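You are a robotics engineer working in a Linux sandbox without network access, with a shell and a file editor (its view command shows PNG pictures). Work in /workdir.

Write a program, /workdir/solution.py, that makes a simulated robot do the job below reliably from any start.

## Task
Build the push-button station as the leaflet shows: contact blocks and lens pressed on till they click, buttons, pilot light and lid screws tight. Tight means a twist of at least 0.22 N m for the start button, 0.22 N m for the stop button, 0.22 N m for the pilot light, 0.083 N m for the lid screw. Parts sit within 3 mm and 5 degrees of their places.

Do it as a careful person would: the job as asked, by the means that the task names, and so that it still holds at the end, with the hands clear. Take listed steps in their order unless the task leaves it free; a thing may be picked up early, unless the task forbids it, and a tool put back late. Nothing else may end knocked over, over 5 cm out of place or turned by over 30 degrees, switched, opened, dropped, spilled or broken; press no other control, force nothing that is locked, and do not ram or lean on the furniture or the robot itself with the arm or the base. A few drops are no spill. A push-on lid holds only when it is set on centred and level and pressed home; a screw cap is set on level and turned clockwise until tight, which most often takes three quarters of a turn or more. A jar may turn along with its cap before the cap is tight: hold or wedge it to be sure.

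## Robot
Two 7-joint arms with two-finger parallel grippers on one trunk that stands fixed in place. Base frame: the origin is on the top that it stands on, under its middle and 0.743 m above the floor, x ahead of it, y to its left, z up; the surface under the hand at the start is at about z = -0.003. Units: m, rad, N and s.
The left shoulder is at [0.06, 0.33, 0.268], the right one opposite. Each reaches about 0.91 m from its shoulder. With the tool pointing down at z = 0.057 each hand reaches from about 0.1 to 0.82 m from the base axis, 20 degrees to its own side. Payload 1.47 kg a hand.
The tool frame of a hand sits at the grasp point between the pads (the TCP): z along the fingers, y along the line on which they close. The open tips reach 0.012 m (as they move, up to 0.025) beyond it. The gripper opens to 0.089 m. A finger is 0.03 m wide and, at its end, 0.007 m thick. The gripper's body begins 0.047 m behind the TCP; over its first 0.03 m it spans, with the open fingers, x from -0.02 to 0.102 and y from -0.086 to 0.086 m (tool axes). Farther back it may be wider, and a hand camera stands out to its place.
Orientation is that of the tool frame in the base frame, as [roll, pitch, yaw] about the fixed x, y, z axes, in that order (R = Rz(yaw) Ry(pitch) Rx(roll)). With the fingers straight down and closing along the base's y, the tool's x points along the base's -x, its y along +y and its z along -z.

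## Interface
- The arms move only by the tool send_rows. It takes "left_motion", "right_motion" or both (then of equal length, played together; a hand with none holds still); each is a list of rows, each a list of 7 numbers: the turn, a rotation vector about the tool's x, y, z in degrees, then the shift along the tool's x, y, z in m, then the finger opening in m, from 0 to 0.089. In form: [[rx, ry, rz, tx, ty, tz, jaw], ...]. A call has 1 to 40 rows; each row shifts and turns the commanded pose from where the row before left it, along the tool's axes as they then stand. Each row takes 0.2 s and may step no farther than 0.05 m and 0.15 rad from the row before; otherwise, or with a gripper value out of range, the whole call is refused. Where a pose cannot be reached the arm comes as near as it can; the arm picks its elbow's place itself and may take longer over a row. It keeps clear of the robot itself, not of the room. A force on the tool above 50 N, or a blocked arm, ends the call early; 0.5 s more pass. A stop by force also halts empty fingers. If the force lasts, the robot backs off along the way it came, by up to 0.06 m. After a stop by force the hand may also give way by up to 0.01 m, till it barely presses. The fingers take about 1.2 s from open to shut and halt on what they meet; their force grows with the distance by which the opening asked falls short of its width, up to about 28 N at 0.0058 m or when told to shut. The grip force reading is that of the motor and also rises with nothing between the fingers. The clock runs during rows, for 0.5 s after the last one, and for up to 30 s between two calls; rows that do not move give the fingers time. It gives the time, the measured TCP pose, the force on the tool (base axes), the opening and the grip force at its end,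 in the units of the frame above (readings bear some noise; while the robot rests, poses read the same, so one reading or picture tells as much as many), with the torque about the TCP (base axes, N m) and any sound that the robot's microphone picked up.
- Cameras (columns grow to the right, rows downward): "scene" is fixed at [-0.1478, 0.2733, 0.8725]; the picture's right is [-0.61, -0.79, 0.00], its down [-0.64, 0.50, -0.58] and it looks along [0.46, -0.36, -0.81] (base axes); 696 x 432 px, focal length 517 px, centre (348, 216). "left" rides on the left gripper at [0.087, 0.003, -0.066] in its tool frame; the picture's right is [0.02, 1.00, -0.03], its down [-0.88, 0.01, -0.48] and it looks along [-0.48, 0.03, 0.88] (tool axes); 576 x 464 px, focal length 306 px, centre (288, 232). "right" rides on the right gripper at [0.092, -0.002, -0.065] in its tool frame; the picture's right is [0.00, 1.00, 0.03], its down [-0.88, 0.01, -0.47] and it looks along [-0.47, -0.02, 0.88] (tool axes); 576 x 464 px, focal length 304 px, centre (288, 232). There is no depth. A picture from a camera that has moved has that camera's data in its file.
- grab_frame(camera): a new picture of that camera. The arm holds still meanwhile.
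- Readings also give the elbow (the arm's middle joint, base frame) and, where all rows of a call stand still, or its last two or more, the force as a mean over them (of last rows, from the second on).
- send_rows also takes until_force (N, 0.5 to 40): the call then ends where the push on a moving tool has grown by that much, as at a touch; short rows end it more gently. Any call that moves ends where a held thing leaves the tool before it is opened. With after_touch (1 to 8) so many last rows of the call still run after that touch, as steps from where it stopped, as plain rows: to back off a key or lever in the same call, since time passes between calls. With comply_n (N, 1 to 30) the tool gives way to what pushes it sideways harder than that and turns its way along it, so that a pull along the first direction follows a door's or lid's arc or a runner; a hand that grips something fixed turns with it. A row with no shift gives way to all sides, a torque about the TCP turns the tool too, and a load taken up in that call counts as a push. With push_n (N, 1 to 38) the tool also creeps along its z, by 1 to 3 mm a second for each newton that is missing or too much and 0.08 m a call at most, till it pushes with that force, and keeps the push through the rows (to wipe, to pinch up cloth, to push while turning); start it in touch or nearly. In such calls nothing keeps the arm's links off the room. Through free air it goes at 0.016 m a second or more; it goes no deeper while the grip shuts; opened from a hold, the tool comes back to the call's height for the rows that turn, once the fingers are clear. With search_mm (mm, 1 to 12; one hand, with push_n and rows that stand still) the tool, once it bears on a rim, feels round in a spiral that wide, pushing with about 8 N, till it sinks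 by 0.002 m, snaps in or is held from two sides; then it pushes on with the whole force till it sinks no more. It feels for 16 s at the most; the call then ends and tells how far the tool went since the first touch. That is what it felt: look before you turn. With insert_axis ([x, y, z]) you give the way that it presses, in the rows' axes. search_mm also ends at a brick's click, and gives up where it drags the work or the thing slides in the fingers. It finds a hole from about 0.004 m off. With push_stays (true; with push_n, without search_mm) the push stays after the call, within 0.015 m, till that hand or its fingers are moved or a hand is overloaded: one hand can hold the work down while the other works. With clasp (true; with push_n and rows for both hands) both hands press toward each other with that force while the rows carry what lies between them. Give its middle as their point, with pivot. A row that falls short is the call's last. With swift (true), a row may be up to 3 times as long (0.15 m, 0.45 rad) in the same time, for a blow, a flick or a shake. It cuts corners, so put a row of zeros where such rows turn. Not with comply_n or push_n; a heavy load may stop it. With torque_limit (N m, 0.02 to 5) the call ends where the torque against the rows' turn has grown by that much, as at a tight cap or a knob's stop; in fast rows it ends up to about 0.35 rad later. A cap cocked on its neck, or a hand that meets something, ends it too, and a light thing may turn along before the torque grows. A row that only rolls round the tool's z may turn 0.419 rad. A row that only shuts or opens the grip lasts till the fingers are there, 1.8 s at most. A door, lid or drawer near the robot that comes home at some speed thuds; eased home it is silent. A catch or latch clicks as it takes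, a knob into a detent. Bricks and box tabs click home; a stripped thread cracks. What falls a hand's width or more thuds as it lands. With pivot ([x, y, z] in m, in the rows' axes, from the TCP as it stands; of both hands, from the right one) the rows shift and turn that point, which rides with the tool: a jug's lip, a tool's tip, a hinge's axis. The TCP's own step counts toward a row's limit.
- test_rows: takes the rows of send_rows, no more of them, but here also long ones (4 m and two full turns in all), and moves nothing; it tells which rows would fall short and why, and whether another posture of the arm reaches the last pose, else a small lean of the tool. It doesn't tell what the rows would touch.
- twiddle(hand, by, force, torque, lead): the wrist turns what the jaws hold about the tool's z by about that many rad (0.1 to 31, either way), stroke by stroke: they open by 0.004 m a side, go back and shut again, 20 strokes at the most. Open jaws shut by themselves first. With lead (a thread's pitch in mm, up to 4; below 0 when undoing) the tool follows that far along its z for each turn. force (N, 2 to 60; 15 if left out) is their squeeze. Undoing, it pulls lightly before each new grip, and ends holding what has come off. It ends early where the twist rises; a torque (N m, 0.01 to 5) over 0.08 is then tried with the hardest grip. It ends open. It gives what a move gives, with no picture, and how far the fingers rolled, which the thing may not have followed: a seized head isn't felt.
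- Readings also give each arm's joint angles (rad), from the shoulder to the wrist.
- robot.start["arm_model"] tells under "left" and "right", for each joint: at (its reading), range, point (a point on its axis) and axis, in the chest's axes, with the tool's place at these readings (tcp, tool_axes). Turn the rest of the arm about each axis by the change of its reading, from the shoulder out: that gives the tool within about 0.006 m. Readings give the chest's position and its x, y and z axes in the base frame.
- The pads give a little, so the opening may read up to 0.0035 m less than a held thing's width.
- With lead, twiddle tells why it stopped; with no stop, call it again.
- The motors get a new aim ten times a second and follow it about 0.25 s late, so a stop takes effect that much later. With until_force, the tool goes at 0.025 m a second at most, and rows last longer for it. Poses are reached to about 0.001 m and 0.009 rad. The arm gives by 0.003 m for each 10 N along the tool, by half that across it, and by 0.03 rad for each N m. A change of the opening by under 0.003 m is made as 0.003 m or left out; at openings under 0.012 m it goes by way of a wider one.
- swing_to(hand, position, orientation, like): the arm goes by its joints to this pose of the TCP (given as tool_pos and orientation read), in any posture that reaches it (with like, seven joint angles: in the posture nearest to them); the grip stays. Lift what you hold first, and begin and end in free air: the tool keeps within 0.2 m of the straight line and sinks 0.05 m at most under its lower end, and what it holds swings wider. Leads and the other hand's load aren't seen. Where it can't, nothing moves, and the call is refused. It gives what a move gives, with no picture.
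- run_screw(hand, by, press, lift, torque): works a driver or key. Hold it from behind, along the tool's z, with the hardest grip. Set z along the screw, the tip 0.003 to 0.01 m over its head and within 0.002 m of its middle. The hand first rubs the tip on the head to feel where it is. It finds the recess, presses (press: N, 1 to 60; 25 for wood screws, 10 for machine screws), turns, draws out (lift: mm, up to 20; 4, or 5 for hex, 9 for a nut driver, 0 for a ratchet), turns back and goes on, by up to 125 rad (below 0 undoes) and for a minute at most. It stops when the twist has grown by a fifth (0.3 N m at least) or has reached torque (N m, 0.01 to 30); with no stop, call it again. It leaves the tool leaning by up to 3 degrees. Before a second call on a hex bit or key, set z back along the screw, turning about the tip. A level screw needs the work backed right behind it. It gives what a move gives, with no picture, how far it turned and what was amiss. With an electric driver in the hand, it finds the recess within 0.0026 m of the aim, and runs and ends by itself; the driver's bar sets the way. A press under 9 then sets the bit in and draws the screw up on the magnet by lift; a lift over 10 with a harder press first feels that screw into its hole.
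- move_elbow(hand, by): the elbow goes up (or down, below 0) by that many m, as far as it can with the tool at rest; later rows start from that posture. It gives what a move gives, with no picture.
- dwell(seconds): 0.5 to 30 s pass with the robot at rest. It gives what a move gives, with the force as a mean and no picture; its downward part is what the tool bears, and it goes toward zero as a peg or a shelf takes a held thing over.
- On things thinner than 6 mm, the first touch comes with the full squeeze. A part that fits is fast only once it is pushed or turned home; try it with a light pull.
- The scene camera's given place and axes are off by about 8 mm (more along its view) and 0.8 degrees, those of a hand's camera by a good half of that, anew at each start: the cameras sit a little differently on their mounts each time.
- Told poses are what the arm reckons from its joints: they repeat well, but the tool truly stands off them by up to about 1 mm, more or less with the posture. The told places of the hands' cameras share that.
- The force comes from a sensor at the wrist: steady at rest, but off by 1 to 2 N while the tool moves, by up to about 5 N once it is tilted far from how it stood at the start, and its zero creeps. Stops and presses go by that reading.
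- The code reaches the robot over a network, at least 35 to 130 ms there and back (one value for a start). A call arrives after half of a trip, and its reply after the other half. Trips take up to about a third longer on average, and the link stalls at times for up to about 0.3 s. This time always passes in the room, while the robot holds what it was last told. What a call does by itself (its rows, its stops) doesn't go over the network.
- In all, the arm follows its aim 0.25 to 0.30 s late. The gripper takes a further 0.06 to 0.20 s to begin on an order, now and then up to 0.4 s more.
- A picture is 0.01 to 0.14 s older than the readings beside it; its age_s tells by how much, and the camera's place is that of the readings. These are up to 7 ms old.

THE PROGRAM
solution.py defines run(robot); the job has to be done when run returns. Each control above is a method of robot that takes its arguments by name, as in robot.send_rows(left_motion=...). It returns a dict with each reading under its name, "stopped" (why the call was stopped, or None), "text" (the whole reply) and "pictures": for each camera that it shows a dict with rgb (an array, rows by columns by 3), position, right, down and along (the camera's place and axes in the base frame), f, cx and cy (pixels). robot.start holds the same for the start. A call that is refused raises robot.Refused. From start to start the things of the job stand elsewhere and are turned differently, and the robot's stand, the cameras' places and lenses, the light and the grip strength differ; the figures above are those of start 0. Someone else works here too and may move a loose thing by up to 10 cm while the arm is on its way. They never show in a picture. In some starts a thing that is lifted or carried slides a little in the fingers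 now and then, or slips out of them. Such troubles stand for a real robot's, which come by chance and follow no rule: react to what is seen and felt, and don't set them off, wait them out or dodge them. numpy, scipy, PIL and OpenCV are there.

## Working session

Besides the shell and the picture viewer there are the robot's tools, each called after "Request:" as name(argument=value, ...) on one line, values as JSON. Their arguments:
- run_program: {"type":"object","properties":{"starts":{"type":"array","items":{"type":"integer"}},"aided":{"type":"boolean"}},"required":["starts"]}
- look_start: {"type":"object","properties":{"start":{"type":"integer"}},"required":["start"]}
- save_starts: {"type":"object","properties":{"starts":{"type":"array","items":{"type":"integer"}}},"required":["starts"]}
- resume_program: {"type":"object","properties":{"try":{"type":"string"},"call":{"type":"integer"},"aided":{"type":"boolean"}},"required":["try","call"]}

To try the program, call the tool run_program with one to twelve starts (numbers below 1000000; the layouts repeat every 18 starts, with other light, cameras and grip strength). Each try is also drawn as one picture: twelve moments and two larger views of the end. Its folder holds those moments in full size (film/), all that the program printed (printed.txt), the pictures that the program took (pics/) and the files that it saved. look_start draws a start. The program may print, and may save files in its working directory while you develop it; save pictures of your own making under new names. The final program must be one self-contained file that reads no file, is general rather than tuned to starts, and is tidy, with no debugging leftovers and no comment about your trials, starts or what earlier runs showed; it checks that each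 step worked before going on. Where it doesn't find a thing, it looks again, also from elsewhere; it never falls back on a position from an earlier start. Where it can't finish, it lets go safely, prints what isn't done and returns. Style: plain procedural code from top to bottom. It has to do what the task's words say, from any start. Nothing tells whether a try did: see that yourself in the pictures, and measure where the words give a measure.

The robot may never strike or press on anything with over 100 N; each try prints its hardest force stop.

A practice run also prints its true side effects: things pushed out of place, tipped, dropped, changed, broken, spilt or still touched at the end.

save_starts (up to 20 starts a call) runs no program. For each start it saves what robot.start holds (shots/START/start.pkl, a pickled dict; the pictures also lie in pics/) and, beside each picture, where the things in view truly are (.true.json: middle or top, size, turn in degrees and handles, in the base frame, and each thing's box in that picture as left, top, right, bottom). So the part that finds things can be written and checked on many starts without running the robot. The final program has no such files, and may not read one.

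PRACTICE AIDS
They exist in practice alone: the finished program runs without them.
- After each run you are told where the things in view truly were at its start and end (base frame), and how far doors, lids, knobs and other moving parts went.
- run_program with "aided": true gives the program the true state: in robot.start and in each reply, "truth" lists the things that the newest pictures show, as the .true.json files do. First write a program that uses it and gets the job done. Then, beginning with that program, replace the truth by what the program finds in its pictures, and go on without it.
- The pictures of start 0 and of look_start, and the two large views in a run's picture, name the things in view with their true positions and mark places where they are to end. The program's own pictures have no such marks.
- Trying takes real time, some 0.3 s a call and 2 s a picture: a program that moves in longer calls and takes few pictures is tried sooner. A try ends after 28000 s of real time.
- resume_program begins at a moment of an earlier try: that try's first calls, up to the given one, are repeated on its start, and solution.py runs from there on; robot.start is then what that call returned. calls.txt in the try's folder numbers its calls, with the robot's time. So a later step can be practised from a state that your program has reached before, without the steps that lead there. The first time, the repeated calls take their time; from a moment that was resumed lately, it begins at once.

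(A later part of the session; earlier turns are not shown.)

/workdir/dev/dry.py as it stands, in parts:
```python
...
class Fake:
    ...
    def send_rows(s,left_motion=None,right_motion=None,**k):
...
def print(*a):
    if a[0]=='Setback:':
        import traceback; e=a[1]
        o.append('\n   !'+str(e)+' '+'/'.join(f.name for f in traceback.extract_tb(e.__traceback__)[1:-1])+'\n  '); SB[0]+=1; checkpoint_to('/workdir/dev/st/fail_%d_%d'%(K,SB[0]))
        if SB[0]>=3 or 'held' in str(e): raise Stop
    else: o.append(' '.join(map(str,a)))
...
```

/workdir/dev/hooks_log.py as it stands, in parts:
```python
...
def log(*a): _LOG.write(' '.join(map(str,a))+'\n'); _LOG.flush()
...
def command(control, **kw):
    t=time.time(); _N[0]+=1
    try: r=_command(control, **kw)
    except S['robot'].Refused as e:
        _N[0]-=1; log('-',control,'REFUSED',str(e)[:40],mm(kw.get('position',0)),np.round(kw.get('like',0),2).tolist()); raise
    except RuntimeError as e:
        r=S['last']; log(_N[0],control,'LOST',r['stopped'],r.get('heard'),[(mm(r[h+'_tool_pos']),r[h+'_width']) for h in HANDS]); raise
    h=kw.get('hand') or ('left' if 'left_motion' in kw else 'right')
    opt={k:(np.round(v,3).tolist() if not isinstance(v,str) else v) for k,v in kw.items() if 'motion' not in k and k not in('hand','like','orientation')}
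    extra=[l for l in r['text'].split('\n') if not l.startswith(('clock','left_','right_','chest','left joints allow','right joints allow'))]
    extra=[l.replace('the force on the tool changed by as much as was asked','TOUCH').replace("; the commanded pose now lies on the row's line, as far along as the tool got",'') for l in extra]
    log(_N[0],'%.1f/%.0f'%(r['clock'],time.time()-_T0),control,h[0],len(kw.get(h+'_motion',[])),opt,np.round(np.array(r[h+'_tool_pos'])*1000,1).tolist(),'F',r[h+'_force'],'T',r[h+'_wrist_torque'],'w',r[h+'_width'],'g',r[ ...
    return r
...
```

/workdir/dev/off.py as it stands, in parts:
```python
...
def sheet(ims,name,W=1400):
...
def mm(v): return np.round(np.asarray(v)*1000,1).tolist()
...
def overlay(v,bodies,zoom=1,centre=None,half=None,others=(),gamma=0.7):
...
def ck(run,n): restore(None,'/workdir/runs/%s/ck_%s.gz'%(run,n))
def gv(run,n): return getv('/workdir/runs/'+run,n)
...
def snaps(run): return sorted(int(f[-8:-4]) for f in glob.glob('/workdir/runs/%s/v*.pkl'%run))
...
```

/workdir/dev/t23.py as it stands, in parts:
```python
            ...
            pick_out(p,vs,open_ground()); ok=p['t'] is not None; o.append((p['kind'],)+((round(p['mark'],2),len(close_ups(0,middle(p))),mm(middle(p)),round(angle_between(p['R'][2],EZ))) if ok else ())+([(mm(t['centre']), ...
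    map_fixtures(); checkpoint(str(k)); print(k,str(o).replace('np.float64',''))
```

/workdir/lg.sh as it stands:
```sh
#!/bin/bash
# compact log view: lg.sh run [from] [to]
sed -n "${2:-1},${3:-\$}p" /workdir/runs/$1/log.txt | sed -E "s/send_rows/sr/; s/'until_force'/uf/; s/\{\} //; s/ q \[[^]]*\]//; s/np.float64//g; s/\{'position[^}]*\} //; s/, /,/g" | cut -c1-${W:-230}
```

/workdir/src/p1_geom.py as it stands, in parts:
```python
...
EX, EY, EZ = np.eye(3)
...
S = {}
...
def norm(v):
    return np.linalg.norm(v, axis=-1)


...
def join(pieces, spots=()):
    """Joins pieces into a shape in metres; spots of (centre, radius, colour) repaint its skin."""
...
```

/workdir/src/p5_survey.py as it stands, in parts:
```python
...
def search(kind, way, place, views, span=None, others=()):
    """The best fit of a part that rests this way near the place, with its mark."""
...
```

```bash
cd /workdir && sed -n 440,464p runs/041_start11/log.txt | sed -E 's/np.float64//g; s/, /,/g' | cut -c1-260; sed -n 483,490p runs/041_start11/log.txt | sed -E 's/np.float64//g; s/, /,/g' | cut -c1-260; ls runs/041_start11/film; grep -n "^34[0-9] " runs/041_start11/calls.txt | head -3
```

```text
309 592.7/794 send_rows r 4 {} [194.7,-47.1,90.0] F [0.1,0.2,0.5] T [-0.03,-0.02,0.02] w 0.0393 g 0.0 q [1.08,-0.28,0.05,2.78,0.03,0.64,0.87]
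310 593.9/798 send_rows r 1 {} [194.7,-47.0,90.1] F [0.0,0.3,1.2] T [-0.06,-0.13,0.01] w 0.0325 g 27.6 q [1.08,-0.28,0.05,2.78,0.03,0.64,0.87]
311 594.7/800 send_rows r 1 {} [194.7,-46.7,90.1] F [0.7,-1.4,7.4] T [-0.16,0.0,0.02] w 0.0325 g 28.1 q [1.08,-0.28,0.05,2.78,0.03,0.64,0.87]
312 597.4/811 send_rows r 8 {'torque_limit': 0.08} [194.4,-46.6,89.7] F [0.7,-1.4,5.5] T [-0.1,0.0,0.01] w 0.0325 g 27.5 q [0.83,-0.29,0.32,2.78,0.15,0.65,2.27]
313 598.2/813 send_rows r 1 {} [194.9,-47.4,89.7] F [-0.2,0.7,0.5] T [-0.01,-0.15,-0.01] w 0.0325 g 27.8 q [0.83,-0.29,0.32,2.78,0.15,0.65,2.27]
314 599.2/816 send_rows r 1 {} [194.9,-47.4,89.6] F [0.1,0.2,0.5] T [-0.02,0.0,0.01] w 0.04 g 0.1 q [0.83,-0.29,0.32,2.78,0.15,0.65,2.27]
315 600.8/821 send_rows r 4 {} [194.3,-47.6,89.5] F [0.1,0.1,0.4] T [-0.02,-0.01,0.01] w 0.04 g 0.0 q [1.05,-0.28,0.08,2.78,0.04,0.64,0.88]
316 602.0/825 send_rows r 1 {} [194.4,-47.2,89.5] F [-0.8,0.4,1.3] T [-0.05,-0.13,0.02] w 0.0328 g 27.9 q [1.05,-0.28,0.08,2.78,0.04,0.64,0.87]
317 602.9/828 send_rows r 1 {} [194.6,-46.8,89.5] F [-1.5,-2.4,8.0] T [-0.06,0.01,0.01] w 0.0328 g 27.5 q [1.05,-0.28,0.08,2.78,0.04,0.64,0.87]
318 605.9/840 send_rows r 8 {'torque_limit': 0.08} [194.4,-46.3,89.0] F [0.3,-1.3,5.2] T [-0.07,0.03,0.06] w 0.0328 g 28.4 q [0.85,-0.29,0.3,2.78,0.14,0.64,2.28]
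319 606.7/842 send_rows r 1 {} [194.0,-47.4,89.3] F [1.1,2.2,0.5] T [-0.01,-0.02,0.0] w 0.0328 g 27.9 q [0.85,-0.29,0.3,2.78,0.14,0.64,2.28]
320 608.3/847 send_rows r 1 {} [194.1,-47.2,89.2] F [0.2,0.1,0.4] T [-0.02,0.0,0.03] w 0.0405 g 0.0 q [0.85,-0.29,0.3,2.78,0.14,0.64,2.28]
321 609.7/852 send_rows r 4 {} [194.3,-47.2,89.2] F [0.1,0.1,0.2] T [-0.02,-0.03,0.02] w 0.0405 g 0.0 q [1.09,-0.28,0.04,2.78,0.02,0.64,0.87]
322 610.9/856 send_rows r 1 {} [194.3,-47.0,89.3] F [0.0,1.0,0.2] T [-0.03,-0.05,-0.02] w 0.0325 g 28.2 q [1.09,-0.28,0.04,2.78,0.02,0.64,0.88]
323 611.8/859 send_rows r 1 {} [194.4,-46.4,89.4] F [-1.1,-1.8,7.7] T [-0.11,-0.04,0.0] w 0.0325 g 28.1 q [1.09,-0.28,0.04,2.78,0.02,0.64,0.88]
324 614.0/868 send_rows r 8 {'torque_limit': 0.08} [194.5,-46.3,89.0] F [-1.0,-0.1,7.4] T [-0.11,0.15,0.06] w 0.0325 g 28.1 q [0.84,-0.29,0.31,2.78,0.14,0.64,2.27]
325 614.8/871 send_rows r 1 {} [194.3,-47.6,88.7] F [0.4,1.9,0.5] T [-0.03,0.02,0.01] w 0.0325 g 28.3 q [0.84,-0.29,0.31,2.78,0.15,0.64,2.26]
326 616.1/874 send_rows r 1 {} [194.3,-47.4,88.7] F [0.2,0.1,0.4] T [-0.02,0.01,0.03] w 0.0405 g 0.0 q [0.84,-0.29,0.31,2.78,0.15,0.64,2.27]
327 617.5/879 send_rows r 4 {} [194.3,-47.3,88.8] F [0.2,0.2,0.3] T [-0.03,0.0,0.02] w 0.0405 g 0.1 q [1.06,-0.28,0.07,2.78,0.03,0.64,0.87]
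328 619.1/884 send_rows r 1 {} [194.3,-47.3,88.7] F [-0.6,1.0,1.4] T [-0.02,0.11,0.06] w 0.032 g 28.0 q [1.06,-0.28,0.07,2.78,0.04,0.64,0.87]
329 620.0/887 send_rows r 1 {} [194.5,-46.7,88.9] F [-1.6,-2.2,8.5] T [-0.09,0.0,0.06] w 0.032 g 27.5 q [1.06,-0.28,0.07,2.78,0.04,0.64,0.87]
330 623.4/902 send_rows r 8 {'torque_limit': 0.08} [194.4,-46.4,88.5] F [-0.5,-0.9,6.4] T [-0.12,-0.06,0.05] w 0.032 g 28.1 q [0.87,-0.28,0.28,2.78,0.13,0.64,2.29]
331 624.2/905 send_rows r 1 {} [194.7,-47.1,88.5] F [-0.9,1.2,1.4] T [-0.02,0.0,0.05] w 0.032 g 27.9 q [0.86,-0.29,0.28,2.78,0.13,0.64,2.28]
332 625.5/909 send_rows r 1 {} [194.6,-47.1,88.5] F [0.3,0.2,0.5] T [-0.03,0.01,0.02] w 0.0393 g 0.0 q [0.86,-0.29,0.28,2.78,0.13,0.64,2.28]
333 626.9/914 send_rows r 4 {} [194.5,-46.8,88.6] F [0.2,0.1,0.4] T [-0.03,0.0,0.02] w 0.0393 g 0.1 q [1.1,-0.28,0.03,2.78,0.02,0.64,0.87]
349 648.7/975 send_rows l 1 {} [201.5,3.8,61.4] F [-1.6,0.5,3.5] T [0.44,-0.19,0.14] w 0.0795 g 0.1 q [0.84,-0.06,0.02,2.86,1.96,0.76,0.4] stops so far: 1,the hardest at 50 N
350 649.9/976 send_rows l 3 {} [201.1,3.7,121.6] F [-1.3,0.5,2.9] T [0.37,-0.15,0.11] w 0.0795 g 0.0 q [0.85,-0.35,0.04,2.92,1.73,0.69,0.74] stops so far: 1,the hardest at 50 N
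351 652.1/978 send_rows l 4 {} [200.2,-4.0,108.1] F [-0.9,0.8,2.0] T [0.05,-0.14,0.04] w 0.0795 g 0.1 q [0.82,-0.31,0.35,2.82,0.98,0.42,1.65] stops so far: 1,the hardest at 50 N
352 652.9/979 send_rows l 1 {} [200.2,-3.6,108.0] F [-0.9,0.7,1.9] T [0.07,-0.14,0.05] w 0.0795 g 0.0 q [0.82,-0.31,0.34,2.82,0.98,0.42,1.65] stops so far: 1,the hardest at 50 N
353 snap left 979
   # refit box [2.3,-2.1,-0.2] 1.3 0.32
354 656.1/981 send_rows l 7 {'until_force': 8} [199.4,-5.1,47.4] F [-0.9,0.5,1.8] T [0.07,-0.15,0.05] w 0.0795 g 0.0 q [0.89,-0.03,0.34,2.75,1.4,0.22,1.26] stops so far: 1,the hardest at 50 N
355 658.9/986 send_rows l 1 {} [199.6,-5.6,47.4] F [-1.1,0.2,1.7] T [0.32,-0.19,0.04] w 0.0612 g 25.2 q [0.89,-0.03,0.34,2.75,1.38,0.22,1.29] stops so far: 1,the hardest at 50 N
00_0s.png
01_41s.png
02_82s.png
03_152s.png
04_190s.png
05_267s.png
06_328s.png
07_466s.png
08_589s.png
09_812s.png
10_987s.png
11_1162s.png
340:340 634.1 s send_rows
341:341 635.5 s send_rows
342:342 637.0 s send_rows
```

```bash
cd /workdir && cat > dev/wr.py <<'E'
import re,sys,glob
for f in sorted(glob.glob('runs/%s*/log.txt'%sys.argv[1])):
    L=open(f).read().split('\n')
    for i,l in enumerate(L):
        if l.startswith('   # wring'):
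            out=[]
            for m in L[max(0,i-14):i+2]:
                g=re.search(r'send_rows (.) (\d+) (\{.*?\}) .* F \[(.*?)\] T \[(.*?)\] w (\S+) g (\S+) q \[(.*?)\]',m)
                if g:
                    q=[float(x) for x in g.group(8).split(',')]
                    out.append(('L' if 'torque' in g.group(3) else 'o' if float(g.group(7))<5 else '')+g.group(5).split(',')[2].strip()+('!' if 'stopped' in m else ''))
            print(f.split('/')[1],i,' '.join(out))
E
python dev/wr.py 041; python dev/wr.py 040
```

```text
041_start0 502 0.0 0.01 L0.03 -0.01 o0.01 o0.01 0.0 0.02 L-0.09! -0.12 o0.01 o0.01 -0.05 0.33 0.16
041_start0 569 L0.04 -0.02 o0.01 o0.02 0.02 0.05 L-0.19! -0.12 o0.01 o0.01 0.12 0.23 0.17 0.43 0.23
041_start11 474 L0.05 0.05 o0.02 o0.02 -0.01 0.0 L-0.22! -0.1 o0.02 o0.02 0.05 0.32 0.23 0.62 -0.13
041_start11 526 o0.02 0.04 0.05 L-0.03! -0.02 o0.03 o0.01 0.03 0.19 0.07 0.11 0.18 0.28 0.44 -0.2
041_start11 592 0.01 L0.06 0.04 o0.03 o0.03 0.04 0.04 L-0.04! 0.02 o0.01 o0.01 0.12 0.3 0.49 -0.19
041_start11 740 0.03 0.03 0.05 0.13 0.14 0.14 0.15 0.14 0.14 0.13 0.16 0.02
041_start11 759 0.03 0.02 0.02 0.02 0.02 0.01 0.03 0.02 0.03 0.01
041_start11 778 0.03 0.02 0.03 0.0 0.02 0.01 0.01 0.02 0.01 0.01
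041_start13 491 0.05 -0.02 L0.04 0.02 o0.02 o0.02 0.06 0.02 L-0.09! 0.12 o0.02 o0.02 0.08 0.49 -0.03
041_start13 548 0.0 L0.04 -0.01 o0.0 o-0.01 0.01 0.03 L-0.05! -0.05 o0.0 o0.01 -0.05 0.25 0.32 -0.15
041_start13 602 -0.02 L0.04 0.0 o0.01 o0.0 0.0 0.0 L-0.05! 0.02 o0.0 o0.0 -0.04 0.21 0.42 0.1
041_start13 730 0.0 -0.01 0.01 0.0 0.0 0.0 0.0 0.01 0.0
041_start13 792 0.0 0.01 0.0 0.01 0.0 0.01 0.01 0.0 0.0 0.01
041_start13 809 0.01 0.0 0.0 0.01 0.01 0.01 0.01 0.0 0.01 0.01
041_start13 828 0.0 0.01 0.01 0.01 0.03 0.04 0.05 0.06 0.07 0.01
041_start14 554 0.0 -0.05 L0.02 -0.04 o0.0 o-0.02 0.01 -0.04 L-0.17! -0.01 o-0.01 o-0.02 -0.15 0.37 -0.11
041_start14 616 0.01 0.02 L0.04 0.0 o0.0 o0.0 0.03 0.03 L-0.11! -0.05 o0.01 o0.01 0.07 0.35 0.11
041_start14 678 -0.01 -0.04 L0.0 0.0 o-0.02 o-0.01 -0.03 -0.02 L-0.14! -0.13 o-0.02 o-0.01 0.08 0.41 -0.26
041_start14 849 0.0 0.0 0.0 0.0 -0.01 -0.01 -0.01 -0.01 -0.01 0.0
041_start14 868 0.0 0.0 0.0 -0.04 -0.03 -0.01 0.0 0.0 0.0 -0.02
041_start8 517 0.0 -0.03 L0.02 0.02 o0.0 o-0.01 0.0 -0.02 L-0.15! 0.04 o0.0 o0.0 -0.17 0.64 0.01
041_start8 593 -0.01 L0.01 -0.01 o-0.01 o-0.01 0.0 0.0 L-0.05! -0.12 o-0.01 o0.0 0.01 0.3 0.35 0.02
041_start8 664 -0.04 0.01 L0.04 0.0 o0.0 o0.0 0.04 0.0 L-0.17! -0.06 o0.0 o0.01 0.12 0.47 -0.02
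```

```bash
cd /workdir
cat > solution.py <<'E'
import numpy as np
from scipy.spatial.transform import Rotation
def run(robot):
    L=open('log.txt','w')
    def log(*a): L.write(' '.join(map(str,a))+'\n'); L.flush()
    def sr(rows,**k):
        return robot.send_rows(right_motion=[[float(v) for v in r]+[0.0] for r in rows],**k)
    def show(t,r): log(t,np.round(np.array(r['right_tool_pos'])*1000,1).tolist(),r['right_force'],r['right_wrist_torque'],round(r['right_joint angles'][6],2),str(r['stopped'])[:30],r.get('heard',''))
    r=robot.start; show('start',r); p0=np.array(r['right_tool_pos']); R0=Rotation.from_euler('xyz',r['right_orientation']).as_matrix()
    log(R0.round(3))
    def goto(p):
        nonlocal r
        for _ in range(2):
            R=Rotation.from_euler('xyz',r['right_orientation']).as_matrix()
            d=(p-np.array(r['right_tool_pos']))@R
            if np.linalg.norm(d)<0.0004: break
            r=sr([[0,0,0,*d]])
    for d in [(0,0),(1,0),(2,0),(3,0),(-1,0),(-2,0),(-3,0),(0,1),(0,2),(0,3),(0,-1),(0,-2),(0,-3),(0,0)]:
        goto(p0+np.array([*d,0])*0.001); show('at %s'%(d,),r)
        r=sr([[0,0,0,0,0,0.0006]]*20,until_force=2); show('   touch',r)
        r=sr([[0,0,0,0,0,0.0015]]+[[0]*6]*2); show('   press',r)
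        r=sr([[0,0,0,0,0,-0.004]]*2)
    goto(p0)
    robot.grab_frame(camera='right'); robot.grab_frame(camera='left')
    r=sr([[0,0,0,0,0,0.0006]]*20,until_force=2); show('   touch',r)
    r=sr([[0,0,0,0,0,0.003]]+[[0]*6]*2); show('   press',r)
    for k in range(12):
        r=sr([[0,0,10,0,0,0]]+[[0]*6]*2); show('   roll %d'%(10*k+10),r)
    robot.grab_frame(camera='right')
    r=sr([[0,0,0,0,0,-0.005]]*3); robot.grab_frame(camera='right'); robot.grab_frame(camera='left')
E
```

```text
(no output)
```

Request:
resume_program(try="032_start0", call=256)

```text
start 0: the program ran to its end; ended at 460 s after 89 calls; force stops 0; side effects: st lid is still touched; st driver is still touched; picture: runs/042_start0/film.png
truly, at the start (base frame, m): button box base middle [0.339, -0.104, 0.024], turned -98.0 degrees; cable grommet middle [0.334, 0.081, 0.006], turned -97.0 degrees; blanking grommet middle [0.457, -0.252, 0.006], turned -76.0 degrees; button box lid middle [0.373, 0.236, 0.015], turned -158.0 degrees; green legend plate middle [0.515, -0.371, -0.001], turned 177.0 degrees; red legend plate middle [0.384, -0.471, -0.001], turned -113.0 degrees; white legend plate middle [0.262, -0.249, -0.001], turned -119.0 degrees; green contact block middle [0.375, -0.3, 0.003], turned 163.0 degrees; green contact block middle [0.223, 0.121, 0.003], turned 79.0 degrees; red contact block middle [0.477, 0.1, 0.003], turned 89.0 degrees; red contact block middle [0.445, -0.141, 0.003], turned 160.0 degrees; white contact block middle [0.186, 0.012, 0.003], turned 127.0 degrees; blue contact block middle [0.429, -0.046, 0.003], turned -178.0 degrees; start button middle [0.209, -0.556, 0.013], turned -30.0 degrees; stop button middle [0.431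, -0.365, 0.014], turned -80.0 degrees; pilot light middle [0.159, -0.406, 0.013], turned 155.0 degrees
truly, at the end (base frame, m): button box base middle [0.338, -0.105, 0.024], turned -98.0 degrees; cable grommet middle [0.343, -0.008, 0.012], turned -99.0 degrees; blanking grommet middle [0.316, -0.198, 0.012], turned 82.0 degrees; button box lid middle [0.338, -0.105, 0.039], turned -98.0 degrees; green legend plate middle [0.515, -0.371, -0.001], turned 177.0 degrees; red legend plate middle [0.384, -0.471, -0.001], turned -113.0 degrees; white legend plate middle [0.328, -0.155, 0.056], turned -98.0 degrees; green contact block middle [0.375, -0.3, 0.003], turned 163.0 degrees; green contact block middle [0.223, 0.121, 0.003], turned 79.0 degrees; red contact block middle [0.445, -0.141, 0.003], turned 160.0 degrees; white contact block middle [0.186, 0.012, 0.003], turned 127.0 degrees; blue contact block middle [0.429, -0.046, 0.003], turned -178.0 degrees; stop button middle [0.431, -0.365, 0.014], turned -80.0 degrees; pilot light middle [0.339, 0.099, 0.013], turned -82.0 degrees; amber lens middle [0.181, 0.155, 0.004], turned 25.0 degrees; lid screw middle [0.48, -0.07, 0.001], turned -171.0 degrees
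```

```bash
cd /workdir && cat runs/042_start0/log.txt | sed 's/the force on the tool changed /TOUCH/; s/None//'; ls runs/042_start0/pics; cat dev/mont.py
```

```text
start [343.2, -195.6, 226.0] [-0.2, 0.7, -1.2] [-0.11, -0.03, 0.0] 0.43  
[[ 1.    -0.     0.   ]
 [ 0.    -1.     0.009]
 [-0.    -0.009 -1.   ]]
at (0, 0) [343.2, -195.6, 226.0] [-0.2, 0.7, -1.2] [-0.11, -0.03, 0.0] 0.43  
   touch [343.3, -196.0, 220.0] [0.3, -0.2, -0.3] [-0.19, -0.03, 0.0] 0.43 stopped in row 13 (right hand) 
   press [344.1, -195.5, 220.0] [-0.6, -0.4, 2.6] [-0.32, 0.11, 0.0] 0.43  
at (1, 0) [344.0, -196.4, 226.3] [0.2, 0.7, -1.2] [-0.1, 0.03, 0.0] 0.43  
   touch [343.9, -196.4, 220.0] [-0.3, 0.5, 0.0] [-0.08, 0.03, 0.0] 0.43 stopped in row 13 (right hand) 
   press [344.0, -196.4, 219.9] [-0.6, 0.5, 2.5] [-0.12, 0.05, 0.0] 0.43  
at (2, 0) [344.6, -195.4, 226.8] [0.0, 0.6, -0.9] [-0.09, 0.01, 0.0] 0.43  
   touch [344.8, -195.6, 220.7] [-0.6, -0.1, -0.7] [-0.09, 0.03, 0.0] 0.43 stopped in row 12 (right hand) 
   press [344.8, -195.7, 220.3] [-0.7, -0.5, 1.6] [-0.14, 0.09, 0.01] 0.43  
at (3, 0) [346.3, -195.9, 225.4] [0.1, 0.3, -1.5] [-0.04, 0.01, 0.0] 0.42  
   touch [346.4, -195.5, 222.0] [0.2, 0.4, -0.1] [-0.06, 0.02, 0.0] 0.43 stopped in row 9 (right hand): 
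   press [346.5, -195.4, 222.0] [-0.3, 0.3, 2.4] [-0.06, 0.04, 0.0] 0.43  
at (-1, 0) [342.2, -196.4, 225.9] [0.1, 0.7, -1.0] [-0.11, 0.02, 0.01] 0.43  
   touch [342.2, -196.7, 221.9] [-0.1, 0.8, -0.1] [-0.14, 0.03, 0.0] 0.43 stopped in row 10 (right hand) 
   press [342.3, -196.6, 221.9] [-0.3, 0.7, 2.2] [-0.15, 0.08, 0.0] 0.43  
at (-2, 0) [341.5, -195.7, 226.2] [0.4, 0.6, -1.2] [-0.08, 0.06, 0.0] 0.43  
   touch [341.4, -195.9, 222.0] [-0.2, 0.3, 0.2] [-0.05, 0.01, 0.0] 0.43 stopped in row 10 (right hand) 
   press [341.5, -195.8, 222.0] [-0.3, 0.2, 2.2] [-0.08, 0.05, 0.0] 0.43  
at (-3, 0) [340.1, -195.4, 226.4] [0.3, 0.4, -1.0] [-0.06, 0.04, 0.0] 0.43  
   touch [340.1, -196.0, 221.9] [0.1, 0.3, -0.4] [-0.06, 0.01, 0.0] 0.43 stopped in row 8 (right hand): 
   press [340.2, -196.0, 221.9] [-0.4, 0.1, 2.1] [-0.06, 0.02, 0.0] 0.43  
at (0, 1) [344.0, -194.4, 225.5] [0.0, 0.6, -1.2] [-0.08, -0.01, 0.01] 0.43  
   touch [343.5, -194.0, 222.0] [0.1, 0.4, -0.8] [-0.06, 0.0, 0.0] 0.43 stopped in row 8 (right hand): 
   press [343.7, -193.9, 222.0] [-0.4, 0.5, 2.2] [-0.12, 0.03, 0.0] 0.43  
at (0, 2) [342.9, -192.8, 225.2] [-0.1, 0.6, -1.1] [-0.1, 0.0, 0.01] 0.43  
   touch [342.9, -192.9, 222.0] [-0.3, 0.6, -0.2] [-0.08, -0.03, 0.0] 0.43 stopped in row 9 (right hand): 
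   press [343.1, -192.8, 222.0] [-0.4, 0.4, 2.2] [-0.11, 0.01, 0.0] 0.43  
at (0, 3) [343.2, -192.1, 225.8] [0.2, 0.7, -1.2] [-0.12, 0.04, 0.0] 0.43  
   touch [342.6, -192.8, 222.2] [0.1, 0.5, -0.4] [-0.05, -0.01, 0.01] 0.43 stopped in row 9 (right hand): 
   press [342.7, -192.7, 222.2] [-0.1, 0.3, 1.8] [-0.06, 0.06, 0.0] 0.43  
at (0, -1) [342.5, -197.0, 226.5] [-0.1, 0.5, -1.1] [-0.08, 0.0, 0.0] 0.42  
   touch [343.7, -196.3, 220.1] [0.4, 1.0, 0.0] [-0.09, -0.11, 0.0] 0.42 stopped in row 14 (right hand) 
   press [343.2, -196.9, 219.9] [0.3, 1.4, 2.4] [0.0, -0.02, 0.0] 0.42  
at (0, -2) [343.6, -197.5, 226.6] [0.1, 0.8, -1.3] [-0.12, 0.03, 0.0] 0.42  
   touch [343.5, -196.9, 220.1] [0.3, 1.1, 0.1] [-0.01, 0.02, 0.0] 0.42 stopped in row 14 (right hand) 
   press [343.3, -197.3, 220.0] [0.5, 1.3, 2.7] [0.03, 0.05, 0.0] 0.42  
at (0, -3) [342.9, -198.9, 225.7] [0.2, 0.6, -0.9] [-0.08, 0.04, 0.0] 0.41  
   touch [342.9, -199.0, 221.9] [0.0, 0.6, 0.4] [-0.11, 0.02, 0.0] 0.41 stopped in row 9 (right hand): 
   press [343.0, -198.9, 221.9] [-0.1, 0.4, 2.1] [-0.09, 0.03, -0.01] 0.41  
at (0, 0) [342.7, -195.5, 226.7] [0.1, 0.6, -1.3] [-0.1, 0.03, 0.0] 0.42  
   touch [343.2, -195.9, 220.3] [0.5, 0.0, -0.1] [-0.16, -0.03, 0.0] 0.42 stopped in row 13 (right hand) 
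   press [343.1, -195.6, 220.1] [0.8, -0.3, 2.2] [-0.28, -0.03, 0.0] 0.43  
   touch [343.4, -196.7, 219.9] [0.6, 1.1, 0.2] [-0.15, -0.04, 0.0] 0.42 stopped in row 13 (right hand) 
   press [344.0, -196.2, 220.0] [-1.0, 0.2, 5.5] [-0.22, 0.16, 0.01] 0.42  
   roll 10 [343.5, -195.9, 220.0] [0.0, 0.4, 5.1] [-0.17, 0.04, 0.0] 0.58  
   roll 20 [343.7, -196.2, 220.0] [-0.3, 0.6, 5.0] [-0.18, 0.05, 0.01] 0.73  
   roll 30 [343.9, -196.1, 220.0] [-0.4, 0.8, 5.2] [-0.11, 0.15, 0.01] 0.89  
   roll 40 [343.7, -196.2, 220.1] [-0.1, 0.4, 5.3] [-0.17, 0.06, 0.01] 1.05  
   roll 50 [343.7, -195.9, 220.1] [0.2, 0.4, 4.7] [-0.18, 0.09, 0.0] 1.2  
   roll 60 [343.9, -195.7, 219.0] [0.2, 0.3, 3.2] [-0.04, 0.0, 0.01] 1.36  
   roll 70 [343.7, -196.1, 219.0] [-0.6, 0.6, 4.0] [-0.13, 0.15, 0.01] 1.52  
   roll 80 [343.6, -196.2, 219.0] [0.1, 0.4, 3.7] [-0.15, 0.03, 0.0] 1.68  
   roll 90 [343.7, -196.4, 218.9] [0.4, 0.1, 3.4] [-0.15, -0.01, 0.01] 1.83  
   roll 100 [343.7, -196.5, 218.8] [0.6, 0.3, 3.5] [-0.13, 0.02, 0.0] 1.99  
   roll 110 [343.6, -196.8, 218.8] [0.9, 0.1, 3.2] [-0.09, -0.01, 0.01] 2.14  
   roll 120 [343.8, -196.1, 218.8] [-0.1, 0.2, 3.4] [-0.26, 0.04, 0.01] 2.3  
291_right.json
291_right.png
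366_right.json
366_right.png
367_left.json
367_left.png
382_right.json
382_right.png
384_right.json
384_right.png
385_left.json
385_left.png
import sys,cv2,numpy as np
# usage: mont.py out cols scale crop(x0,y0,x1,y1|-) rot files...
out,cols,scale,crop,rot=sys.argv[1],int(sys.argv[2]),float(sys.argv[3]),sys.argv[4],sys.argv[5]
ims=[]
for f in sys.argv[6:]:
    im=cv2.imread(f)
    if crop!='-':
        x0,y0,x1,y1=map(int,crop.split(',')); im=im[y0:y1,x0:x1]
    if 'r' in rot: im=cv2.rotate(im,cv2.ROTATE_180)
    if 'g' in rot: im=(255*(im/255.)**0.6).astype(np.uint8)
    im=cv2.resize(im,None,fx=scale,fy=scale,interpolation=cv2.INTER_CUBIC if scale>1 else cv2.INTER_AREA)
    cv2.putText(im,f.split('/')[-1][:-4],(3,14),0,0.5,(0,255,255),1); ims.append(im)
H=max(i.shape[0] for i in ims);W=max(i.shape[1] for i in ims)
ims=[cv2.copyMakeBorder(i,0,H-i.shape[0],0,W-i.shape[1],0) for i in ims]
while len(ims)%cols: ims.append(np.zeros_like(ims[0]))
cv2.imwrite('/workdir/v/'+out+'.png',np.vstack([np.hstack(ims[i:i+cols]) for i in range(0,len(ims),cols)]))
```

```bash
cd /workdir
for r in 13:552:566 14:660:678; do IFS=: read s a b <<< $r; n=$(grep -n "^$a " runs/041_start$s/log.txt | cut -d: -f1); m=$(grep -n "^$b " runs/041_start$s/log.txt | cut -d: -f1); W=200 ./lg.sh 041_start$s $n $m; echo; done; n=$(grep -n "== tighten_screws" runs/041_start14/log.txt | head -1| cut -d: -f1); W=200 ./lg.sh 041_start14 $n $((n+30))
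```

```text
552 1108.8/1649 sr r 1 [277.5,93.4,208.5] F [0.4,-0.5,0.0] T [0.07,0.08,-0.01] w 0.0304 g 28.0
!! Setback: the right arm did not get through
CHECKPOINT 552
== tighten_screws  cpu 125
553 1111.1/1652 sr r 6 [277.2,93.5,258.1] F [0.4,-0.7,-0.1] T [0.11,0.08,0.0] w 0.0304 g 27.8
554 1112.4/1653 sr r 2 [277.3,93.2,310.4] F [0.5,-0.4,-0.1] T [0.07,0.1,0.0] w 0.0304 g 28.2
555 1115.0/1656 swing_to r 0 [449.2,-322.2,312.0] F [0.6,-0.5,-0.4] T [0.08,0.1,0.0] w 0.0304 g 27.4
556 1116.0/1657 sr r 2 [449.6,-320.8,254.2] F [0.2,-0.6,-0.2] T [0.1,0.04,0.0] w 0.0304 g 27.8
557 snap right 1657
   # inhand driver [-0.4,0.1,0.4] [-0.1,0.0,-0.1] 0.73
558 1117.2/1658 sr r 1 [450.8,-322.0,253.8] F [0.3,-0.7,0.0] T [0.11,0.05,0.0] w 0.0304 g 28.5
559 1119.5/1660 sr r 18 {uf: 6} [450.0,-322.5,223.8] F [0.5,-0.8,-0.2] T [0.12,0.09,0.0] w 0.0304 g 28.0 stopped in row 9 (right hand): TOUCH
!! Setback: the screwdriver did not go into its stand
CHECKPOINT 559
== tighten_screws  cpu 126
560 1121.2/1662 sr r 5 [449.7,-322.8,274.3] F [0.5,-0.5,-0.2] T [0.08,0.08,0.0] w 0.0304 g 27.9
561 1122.1/1663 sr r 1 [449.7,-321.5,254.8] F [0.3,-1.0,-0.3] T [0.15,0.06,0.01] w 0.0304 g 28.1
562 snap right 1663
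   # inhand driver [-0.9,0.0,0.5] [-0.2,-0.0,-0.1] 0.71
563 1123.3/1665 sr r 1 [450.2,-320.8,255.5] F [0.6,-0.6,0.0] T [0.09,0.09,0.01] w 0.0304 g 28.2
564 1125.5/1667 sr r 18 {uf: 6} [450.9,-322.0,223.6] F [0.0,-0.2,-0.2] T [0.04,0.02,0.01] w 0.0304 g 27.8 stopped in row 9 (right hand): TOUCH
!! Setback: the screwdriver did not go into its stand
CHECKPOINT 564
== tighten_screws  cpu 126
565 1127.4/1668 sr r 6 [450.0,-321.7,274.4] F [0.7,-0.7,-0.2] T [0.11,0.11,-0.01] w 0.0304 g 27.5
566 1128.2/1669 sr r 1 [451.1,-321.9,254.8] F [0.4,-0.7,-0.1] T [0.1,0.07,0.0] w 0.0304 g 28.1

660 1464.7/2312 sr r 1 [271.6,-33.2,234.5] F [-1.6,-0.9,-0.3] T [0.11,-0.26,-0.02] w 0.0294 g 28.0
!! Setback: a screw did not get tight
CHECKPOINT 660
== tighten_screws  cpu 125
661 1466.4/2314 sr r 5 [271.8,-33.8,284.9] F [-1.7,-0.9,-0.7] T [0.12,-0.28,-0.02] w 0.0294 g 28.1
662 1467.4/2315 sr r 1 [271.8,-34.6,314.2] F [-1.5,-0.9,-0.8] T [0.12,-0.24,-0.02] w 0.0294 g 28.0
663 1469.5/2317 swing_to r 0 [385.1,-468.6,314.8] F [-1.7,-1.4,-0.7] T [0.18,-0.27,0.0] w 0.0294 g 27.0
664 1470.5/2318 sr r 2 [386.0,-467.3,250.5] F [-1.5,-1.4,-0.6] T [0.18,-0.24,0.0] w 0.0294 g 28.3
665 snap right 2318
   # inhand driver [-1.5,-0.9,-0.1] [1.3,0.2,1.0] 0.33
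666 1471.7/2320 sr r 1 [386.7,-467.5,249.6] F [-1.6,-1.4,-0.7] T [0.2,-0.26,0.0] w 0.0294 g 27.7
667 1473.5/2322 sr r 18 {uf: 6} [387.2,-467.7,231.3] F [-1.5,-0.9,0.9] T [0.17,-0.11,0.0] w 0.0294 g 28.2 stopped in row 6 (right hand): TOUCH
!! Setback: the screwdriver did not go into its stand
CHECKPOINT 667
== tighten_screws  cpu 126
668 1475.1/2323 sr r 5 [384.7,-466.4,281.7] F [-2.0,-1.3,-0.8] T [0.18,-0.32,0.01] w 0.0294 g 28.1
669 1476.1/2324 sr r 1 [385.0,-465.3,249.3] F [-1.8,-0.7,-1.2] T [0.12,-0.26,0.01] w 0.0294 g 27.8
670 snap right 2325
   # inhand driver [-0.8,0.4,-1.7] [-0.4,0.6,-0.3] 0.45
671 1477.4/2326 sr r 1 [389.0,-466.5,249.0] F [-1.6,-1.3,-0.8] T [0.18,-0.27,0.0] w 0.0294 g 27.9
672 1479.2/2328 sr r 18 {uf: 6} [388.8,-466.5,230.8] F [-2.4,-1.6,0.9] T [0.29,-0.23,-0.01] w 0.0294 g 28.5 stopped in row 6 (right hand): TOUCH
!! Setback: the screwdriver did not go into its stand
CHECKPOINT 672
== tighten_screws  cpu 126
673 1480.9/2330 sr r 5 [388.2,-466.3,281.6] F [-1.3,-1.5,-0.9] T [0.21,-0.22,0.0] w 0.0294 g 27.7
674 1481.7/2330 sr r 1 [387.6,-467.1,248.7] F [-1.5,-1.0,-1.2] T [0.13,-0.25,0.0] w 0.0294 g 27.9
675 snap right 2331
   # inhand driver [-0.1,-0.3,-0.6] [0.1,-0.5,0.1] 0.47
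676 1482.8/2332 sr r 1 [387.2,-465.9,247.3] F [-1.5,-1.0,-0.6] T [0.14,-0.25,0.0] w 0.0294 g 27.5
677 1484.6/2334 sr r 18 {uf: 6} [387.4,-466.5,231.4] F [-2.0,-1.0,0.9] T [0.18,-0.14,0.0] w 0.0294 g 27.9 stopped in row 6 (right hand): TOUCH
!! Setback: the screwdriver did not go into its stand
!! Stopped: the screwdriver's work failed again and again
Traceback (most recent call last):
  File "solution.py",line 2370,in g
    try: f(robot)
         ~^^^^^^^
  File "solution.py",line 2283,in run
    if not any(attempt(park,S["working"]) for _ in range(3)):
           ~~~^^^^^^^^^^^^^^^^^^^^^^^^^^^^^^^^^^^^^^^^^^^^^^^
  File "solution.py",line 2283,in <genexpr>
    if not any(attempt(park,S["working"]) for _ in range(3)):
               ~~~~~~~^^^^^^^^^^^^^^^^^^^^
  File "solution.py",line 2343,in g
    st=before(*a,**k) if before else None; t=time.process_time()
       ~~~~~~^^^^^^^^
  File "solution.py",line 2379,in _chk
    if _SB[0]>=_LIM['set']: raise _Abort('setbacks')
                            ^^^^^^^^^^^^^^^^^^^^^^^^
<run_path>._Abort: setbacks


== tighten_screws  cpu 121
590 1037.0/1576 swing_to r 0 [451.2,-473.9,259.4] F [-1.6,-1.9,-2.1] T [0.25,-0.05,-0.13] w 0.016 g 0.1
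591 snap right 1577
592 1040.7/1579 swing_to r 0 [354.1,-396.5,258.7] F [-2.4,-3.1,0.8] T [0.46,-0.3,0.25] w 0.016 g 0.0
593 snap right 1579
594 1043.9/1581 swing_to r 0 [428.1,-518.8,259.2] F [-1.0,-0.5,-1.3] T [0.11,-0.05,-0.07] w 0.016 g 0.0
595 snap right 1582
596 1046.4/1584 swing_to r 0 [384.0,-467.1,253.8] F [-1.1,-1.4,-0.2] T [0.2,-0.16,-0.01] w 0.016 g 0.1
597 1048.0/1585 sr r 1 [384.2,-467.1,253.9] F [-1.2,-1.4,0.0] T [0.21,-0.18,0.0] w 0.0605 g 0.0
598 1052.8/1587 sr r 21 {uf: 5} [382.3,-468.0,170.0] F [-1.3,-1.5,-0.3] T [0.22,-0.2,-0.01] w 0.0605 g 0.2
599 1054.6/1589 sr r 1 [382.4,-468.1,170.2] F [-1.2,-1.5,0.0] T [0.21,-0.19,0.0] w 0.0304 g 28.4
600 1056.6/1591 sr r 7 [383.7,-466.9,253.6] F [-1.2,-1.3,-0.7] T [0.19,-0.18,0.0] w 0.0304 g 27.7
601 1057.8/1592 sr r 2 [383.5,-467.1,314.5] F [-1.1,-1.6,-1.1] T [0.24,-0.16,0.0] w 0.0304 g 28.1
602 1060.1/1594 swing_to r 0 [289.5,-7.0,315.0] F [-1.2,-1.6,-0.9] T [0.23,-0.16,-0.01] w 0.0301 g 28.2
603 1061.1/1595 sr r 2 [290.2,-7.4,250.5] F [-1.4,-1.1,-1.0] T [0.15,-0.22,0.0] w 0.0301 g 27.8
604 snap right 1596
   # inhand driver [0.2,0.1,-0.2] [0.1,-0.3,0.1] 0.72
   # refit box [0.5,-0.7,-0.0] 0.1 0.73
605 1062.8/1597 sr r 2 {uf: 5} [290.5,-9.2,234.1] F [-1.3,-1.3,-1.0] T [0.19,-0.19,0.0] w 0.0301 g 27.8
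606 1064.0/1598 sr r 3 [290.4,-9.3,234.1] F [-1.3,-1.3,-1.0] T [0.19,-0.2,0.0] w 0.0301 g 27.8
607 1120.8/1696 run_screw r 0 {'by': 40,'press': 18,'lift': 4,'torque': 0.06} [283.3,-12.6,230.7] F [-1.3,-1.3,-1.1] T [0.2,-0.2,0.0] w 0.0294 g 27.7 turned: 4.381
608 1121.8/1698 sr r 1 [282.5,-13.4,250.4] F [-1.2,-1.8,-0.7] T [0.27,-0.18,-0.01] w 0.0294 g 28.2
609 1123.2/1699 sr r 2 [283.0,-14.4,316.4] F [-0.9,-1.7,-1.3] T [0.24,-0.15,0.0] w 0.0294 g 27.8
610 1127.4/1704 swing_to r 0 [290.6,-9.7,314.9] F [-0.9,-1.4,-1.1] T [0.21,-0.13,0.0] w 0.0294 g 27.8
611 1128.4/1705 sr r 2 [289.2,-7.0,251.1] F [-1.1,-1.6,-1.0] T [0.22,-0.16,0.0] w 0.0294 g 28.3
612 snap right 1705
   # inhand driver [-0.0,0.3,-2.3] [-0.6,0.6,-0.5] 0.6
   # refit box [-3.0,-3.2,0.0] 1.2 0.72
613 1130.2/1707 sr r 2 {uf: 5} [286.3,-12.1,230.3] F [-0.6,-1.4,-1.0] T [0.18,-0.1,0.0] w 0.0294 g 27.9
614 1131.4/1709 sr r 3 [286.5,-12.2,231.2] F [-0.8,-1.4,-0.6] T [0.2,-0.12,0.0] w 0.0294 g 28.1
615 1194.1/1802 run_screw r 0 {'by': 40,'press': 18,'lift': 4,'torque': 0.06} [281.7,-17.4,228.6] F [-1.2,-1.4,-0.8] T [0.18,-0.17,0.0] w 0.0294 g 28.1 turned: 0.0 stopped: the bit has found no recess
```

```bash
cd /workdir && cat dev/off.py | head -110; cat dev/vw.py
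```

```text
import pickle,glob,os,sys,time
for f in ('p1_geom','p2_parts','p3_vision','p4_motion','p5_survey','p6_handle','p7_task'):
    exec(compile(open('/workdir/src/%s.py'%f).read(),f,'exec'))
class Rb: pass
def load_run(d,start=None):
    r=Rb(); r.start=pickle.load(open(start or d+'/start.pkl','rb')); begin(r)
    vs=[]
    for f in sorted(glob.glob(d+'/v*.pkl')):
        v=make_view(*pickle.load(open(f,'rb'))); v['name']=f[-8:-4]
        t=f[:-9]+'t'+f[-8:]
        if os.path.exists(t): v['truth']=pickle.load(open(t,'rb'))
        vs.append(v)
    return vs
RUNS={0:'/workdir/runs/007_start0',**{k:'/workdir/runs/009_start%d'%k for k in (1,2,3,4,5,6,7,11,12,13,14,17)}}
def sheet(ims,name,W=1400):
    rows=[[]]
    for im in ims:
        im=im[:,:W]
        if im.ndim==2: im=np.dstack([im]*3)
        if sum(i.shape[1] for i in rows[-1])+im.shape[1]>W: rows.append([])
        rows[-1].append(im)
    out=[]
    for r in rows:
        H=max(i.shape[0] for i in r); r=np.hstack([cv2.copyMakeBorder(i,0,H-i.shape[0],0,0,0) for i in r]); out.append(cv2.copyMakeBorder(r,0,0,0,W-r.shape[1],0))
    cv2.imwrite('/workdir/v/'+name+'.png',np.vstack(out)[:,:,::-1])
def load_ck(path):
    d=pickle.load(open(path,'rb')); d.pop('N'); S.update(d); S['shapes']=kit_shapes()
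    for p in S['parts']: p['shape']=S['shapes'][p['kind']]
def mm(v): return np.round(np.asarray(v)*1000,1).tolist()
def getv(d,n): return make_view(*pickle.load(open('%s/v%04d.pkl'%(d,n),'rb')))
def overlay(v,bodies,zoom=1,centre=None,half=None,others=(),gamma=0.7):
    im=(255*(v['rgb']/255.)**gamma).astype(np.uint8)
    x0=y0=0
    if centre is not None:
        c=project(v,np.array(centre)); x0,y0=int(np.clip(c[0]-half,0,576-2*half)),int(np.clip(c[1]-half,0,464-2*half)); im=im[y0:y0+2*half,x0:x0+2*half]
    im=cv2.resize(im,None,fx=zoom,fy=zoom,interpolation=cv2.INTER_CUBIC)
    for b in bodies:
        _,px,_=edge_samples(b,v,[o for o in others if o is not b])
        for u in (px-[x0,y0]+0.5)*zoom-0.5:
            u=np.round(u).astype(int)
            if 0<=u[0]<im.shape[1] and 0<=u[1]<im.shape[0]: im[u[1],u[0]]=(0,255,255)
    return im
def rdir(k): return '/workdir/runs/%s_start%d'%('034' if 1<=k<=9 else '035',k)
NAMES={'button box base':'base','button box lid':'lid','cable grommet':'black grommet','blanking grommet':'white grommet','pilot light':'pilot button','amber lens':'lens','lid screw':'screw','red screwdriver':'driver'}
def truths(k):
    out={}
    for f in sorted(glob.glob(rdir(k)+'/t*.pkl')):
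        for t in pickle.load(open(f,'rb')):
            t['kind']=NAMES.get(t['name'],t['name'].replace('contact ','').replace('legend ','')); out[(t['name'],round(t['centre'][0],2),round(t['centre'][1],2))]=t
    return list(out.values())
def load(k,ck='survey'):
    d=rdir(k); load_ck(d+'/ck_%s.pkl'%ck); N=pickle.load(open(d+'/ck_survey.pkl','rb'))['N']
    ns=sorted(int(f[-8:-4]) for f in glob.glob(d+'/v*.pkl')); vs=[]
    for n in ns: v=getv(d,n); v['n']=n; vs.append(v)
    return [v for v in vs if v['n']<=N],[v for v in vs if v['n']>N]

def load_new(k):
    """old survey checkpoint -> new structure"""
    S.clear(); r=Rb(); r.Refused=KeyError; r.start=pickle.load(open(rdir(k)+'/start.pkl','rb')); begin(r); P=S['parts']; sh=S['shapes']
    vs,cl=load(k); old=S['parts']; S['parts']=P; S['shapes']=sh
    for p in P:
        for o in old:
            if o['kind']==p['kind'] and not o.get('used') and o['t'] is not None: o['used']=1; p.update(t=o['t'],R=o['R'],mark=o['mark']); break
    return vs,cl
_s=open('/workdir/dev/hooks_log.py').read(); _N=[0]
exec(_s[_s.index('class _P'):_s.index('def mm(')])
def log(*a): pass
def ck(run,n): restore(None,'/workdir/runs/%s/ck_%s.gz'%(run,n))
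def gv(run,n): return getv('/workdir/runs/'+run,n)
def plan_pic(vs=None,z=1):
    """top view: orthophoto, fixture heights, parts"""
    im=np.zeros(MAP_SIZE[::-1]+(3,),np.float32); w=np.full(MAP_SIZE[::-1],1e-9)
    for v in vs or []:
        k=(on_map(v,beside_fingers(v),S['table'])>0)*(norm((cell_points()-v['c'])[...,:2])+0.03)**-8
        im+=np.dstack([on_map(v,v['rgb'][...,c],S['table']) for c in range(3)])*k[...,None]; w+=k
    im=np.uint8(255*(im/w[...,None]/255)**.7); F=S['fixtures']; F=F[np.argsort(F[:,2])]
    im[cell_of(F)]=cv2.applyColorMap(np.uint8(np.clip((F[:,2]-S['table'])/0.1,0,1)*255)[:,None],cv2.COLORMAP_JET)[:,0,::-1]
    f=footprints(placed()); im[f>cv2.erode(f,disc(1))]=255
    return cv2.resize(np.ascontiguousarray(im[110:690,60:440].transpose(1,0,2)[::-1,::-1]),None,fx=z,fy=z)
def snaps(run): return sorted(int(f[-8:-4]) for f in glob.glob('/workdir/runs/%s/v*.pkl'%run))
def cks(run): return sorted(int(f.split('ck_')[1][:-3]) for f in glob.glob('/workdir/runs/%s/ck_*.gz'%run))
def ck_at(run,n): ck(run,max(k for k in cks(run) if k<=n))
def track(run,name,a=0,b=99999):
    last=None
    for n in snaps(run):
        f='/workdir/runs/%s/t%04d.pkl'%(run,n)
        if a<=n<=b and os.path.exists(f):
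            c=[(mm(t['centre']),t['yaw'],t['tilt']) for t in pickle.load(open(f,'rb')) if name in t['name']]
            if c and c!=last: print(n,name,*c); last=c
def part_of(kind,i=0): return [p for p in S['parts'] if p['kind']==kind][i]
def true_body(run,n,kind,near=None):
    T=pickle.load(open('/workdir/runs/%s/t%04d.pkl'%(run,n),'rb'))
    T=[t for t in T if NAMES.get(t['name'],t['name'].replace('contact ','').replace('legend ',''))==kind]
    t=min(T,key=lambda t:0 if near is None else norm(t['centre']-near))
    b={'kind':kind,'shape':S['shapes'][kind],'R':turn(EZ,t['yaw']),'t':np.zeros(3)}; b['t']=t['centre']-middle(b); return b
def layout(k):
    restore(None,'/workdir/dev/st/ck_%d.gz'%k); S['resting']={side: spine(side, postures(side, [park_pose(side)])[0][0]) for side in HANDS}
    T=truths(k)
    for p in S['parts']:
        if (k,p['kind']) in ((1,'white grommet'),(8,'black grommet'),(0,'pilot button')):
            t=[t for t in T if t['kind']==p['kind']][0]; p.update(resting(p['kind'],turn(EZ,t['yaw']),np.array(t['centre'])))
    map_fixtures()
# vw.py run cols scale crop n n n
import sys,pickle,cv2,numpy as np
d='/workdir/runs/'+sys.argv[1]; cols=int(sys.argv[2]); sc=float(sys.argv[3]); crop=sys.argv[4]
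ims=[]
for n in sys.argv[5:]:
    im=np.array(pickle.load(open('%s/v%04d.pkl'%(d,int(n)),'rb'))[0]['rgb'],np.uint8)[:,:,::-1]
    im=(255*(im/255.)**0.7).astype(np.uint8)
    if crop!='-':
        x0,y0,x1,y1=map(int,crop.split(',')); im=im[y0:y1,x0:x1]
    im=cv2.resize(im,None,fx=sc,fy=sc,interpolation=cv2.INTER_CUBIC if sc>1 else cv2.INTER_AREA); cv2.putText(im,n,(3,14),0,0.5,(0,255,255),1); ims.append(im)
while len(ims)%cols: ims.append(ims[0]*0)
cv2.imwrite('/workdir/v/a.png',np.vstack([np.hstack(ims[i:i+cols]) for i in range(0,len(ims),cols)]))
```

```bash
cd /workdir && export OMP_NUM_THREADS=1 && cat > dev/x.py <<'E'
exec(open('dev/off.py').read())
ims=[]
ck('041_start13',559); st={**S['driver'],**S['stand']}; print(mm(st['t']),st['R'][:,2].round(3),S['scale'],S['table'])
for n in snaps('041_start13'):
    if 505<n<520 or n==557:
        v=gv('041_start13',n); ims.append(overlay(v,[st],3,st['t']+0.06*EZ,55))
ck('041_start14',667); st={**S['driver'],**S['stand']}; print(mm(st['t']),st['R'][:,2].round(3),S['scale'],S['table'])
for n in (591,593,595,665):
    v=gv('041_start14',n); ims.append(overlay(v,[st],3,st['t']+0.06*EZ,55))
sheet(ims,'a',1340)
E
python dev/x.py
```

```text
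[442.3, -324.0, -0.9] [0.028 0.01  1.   ] 1.0300022344747302 -0.008582205093862401
[377.1, -469.9, 2.0] [0.028 0.011 1.   ] 1.0197390397633048 -0.004859395571057615
```

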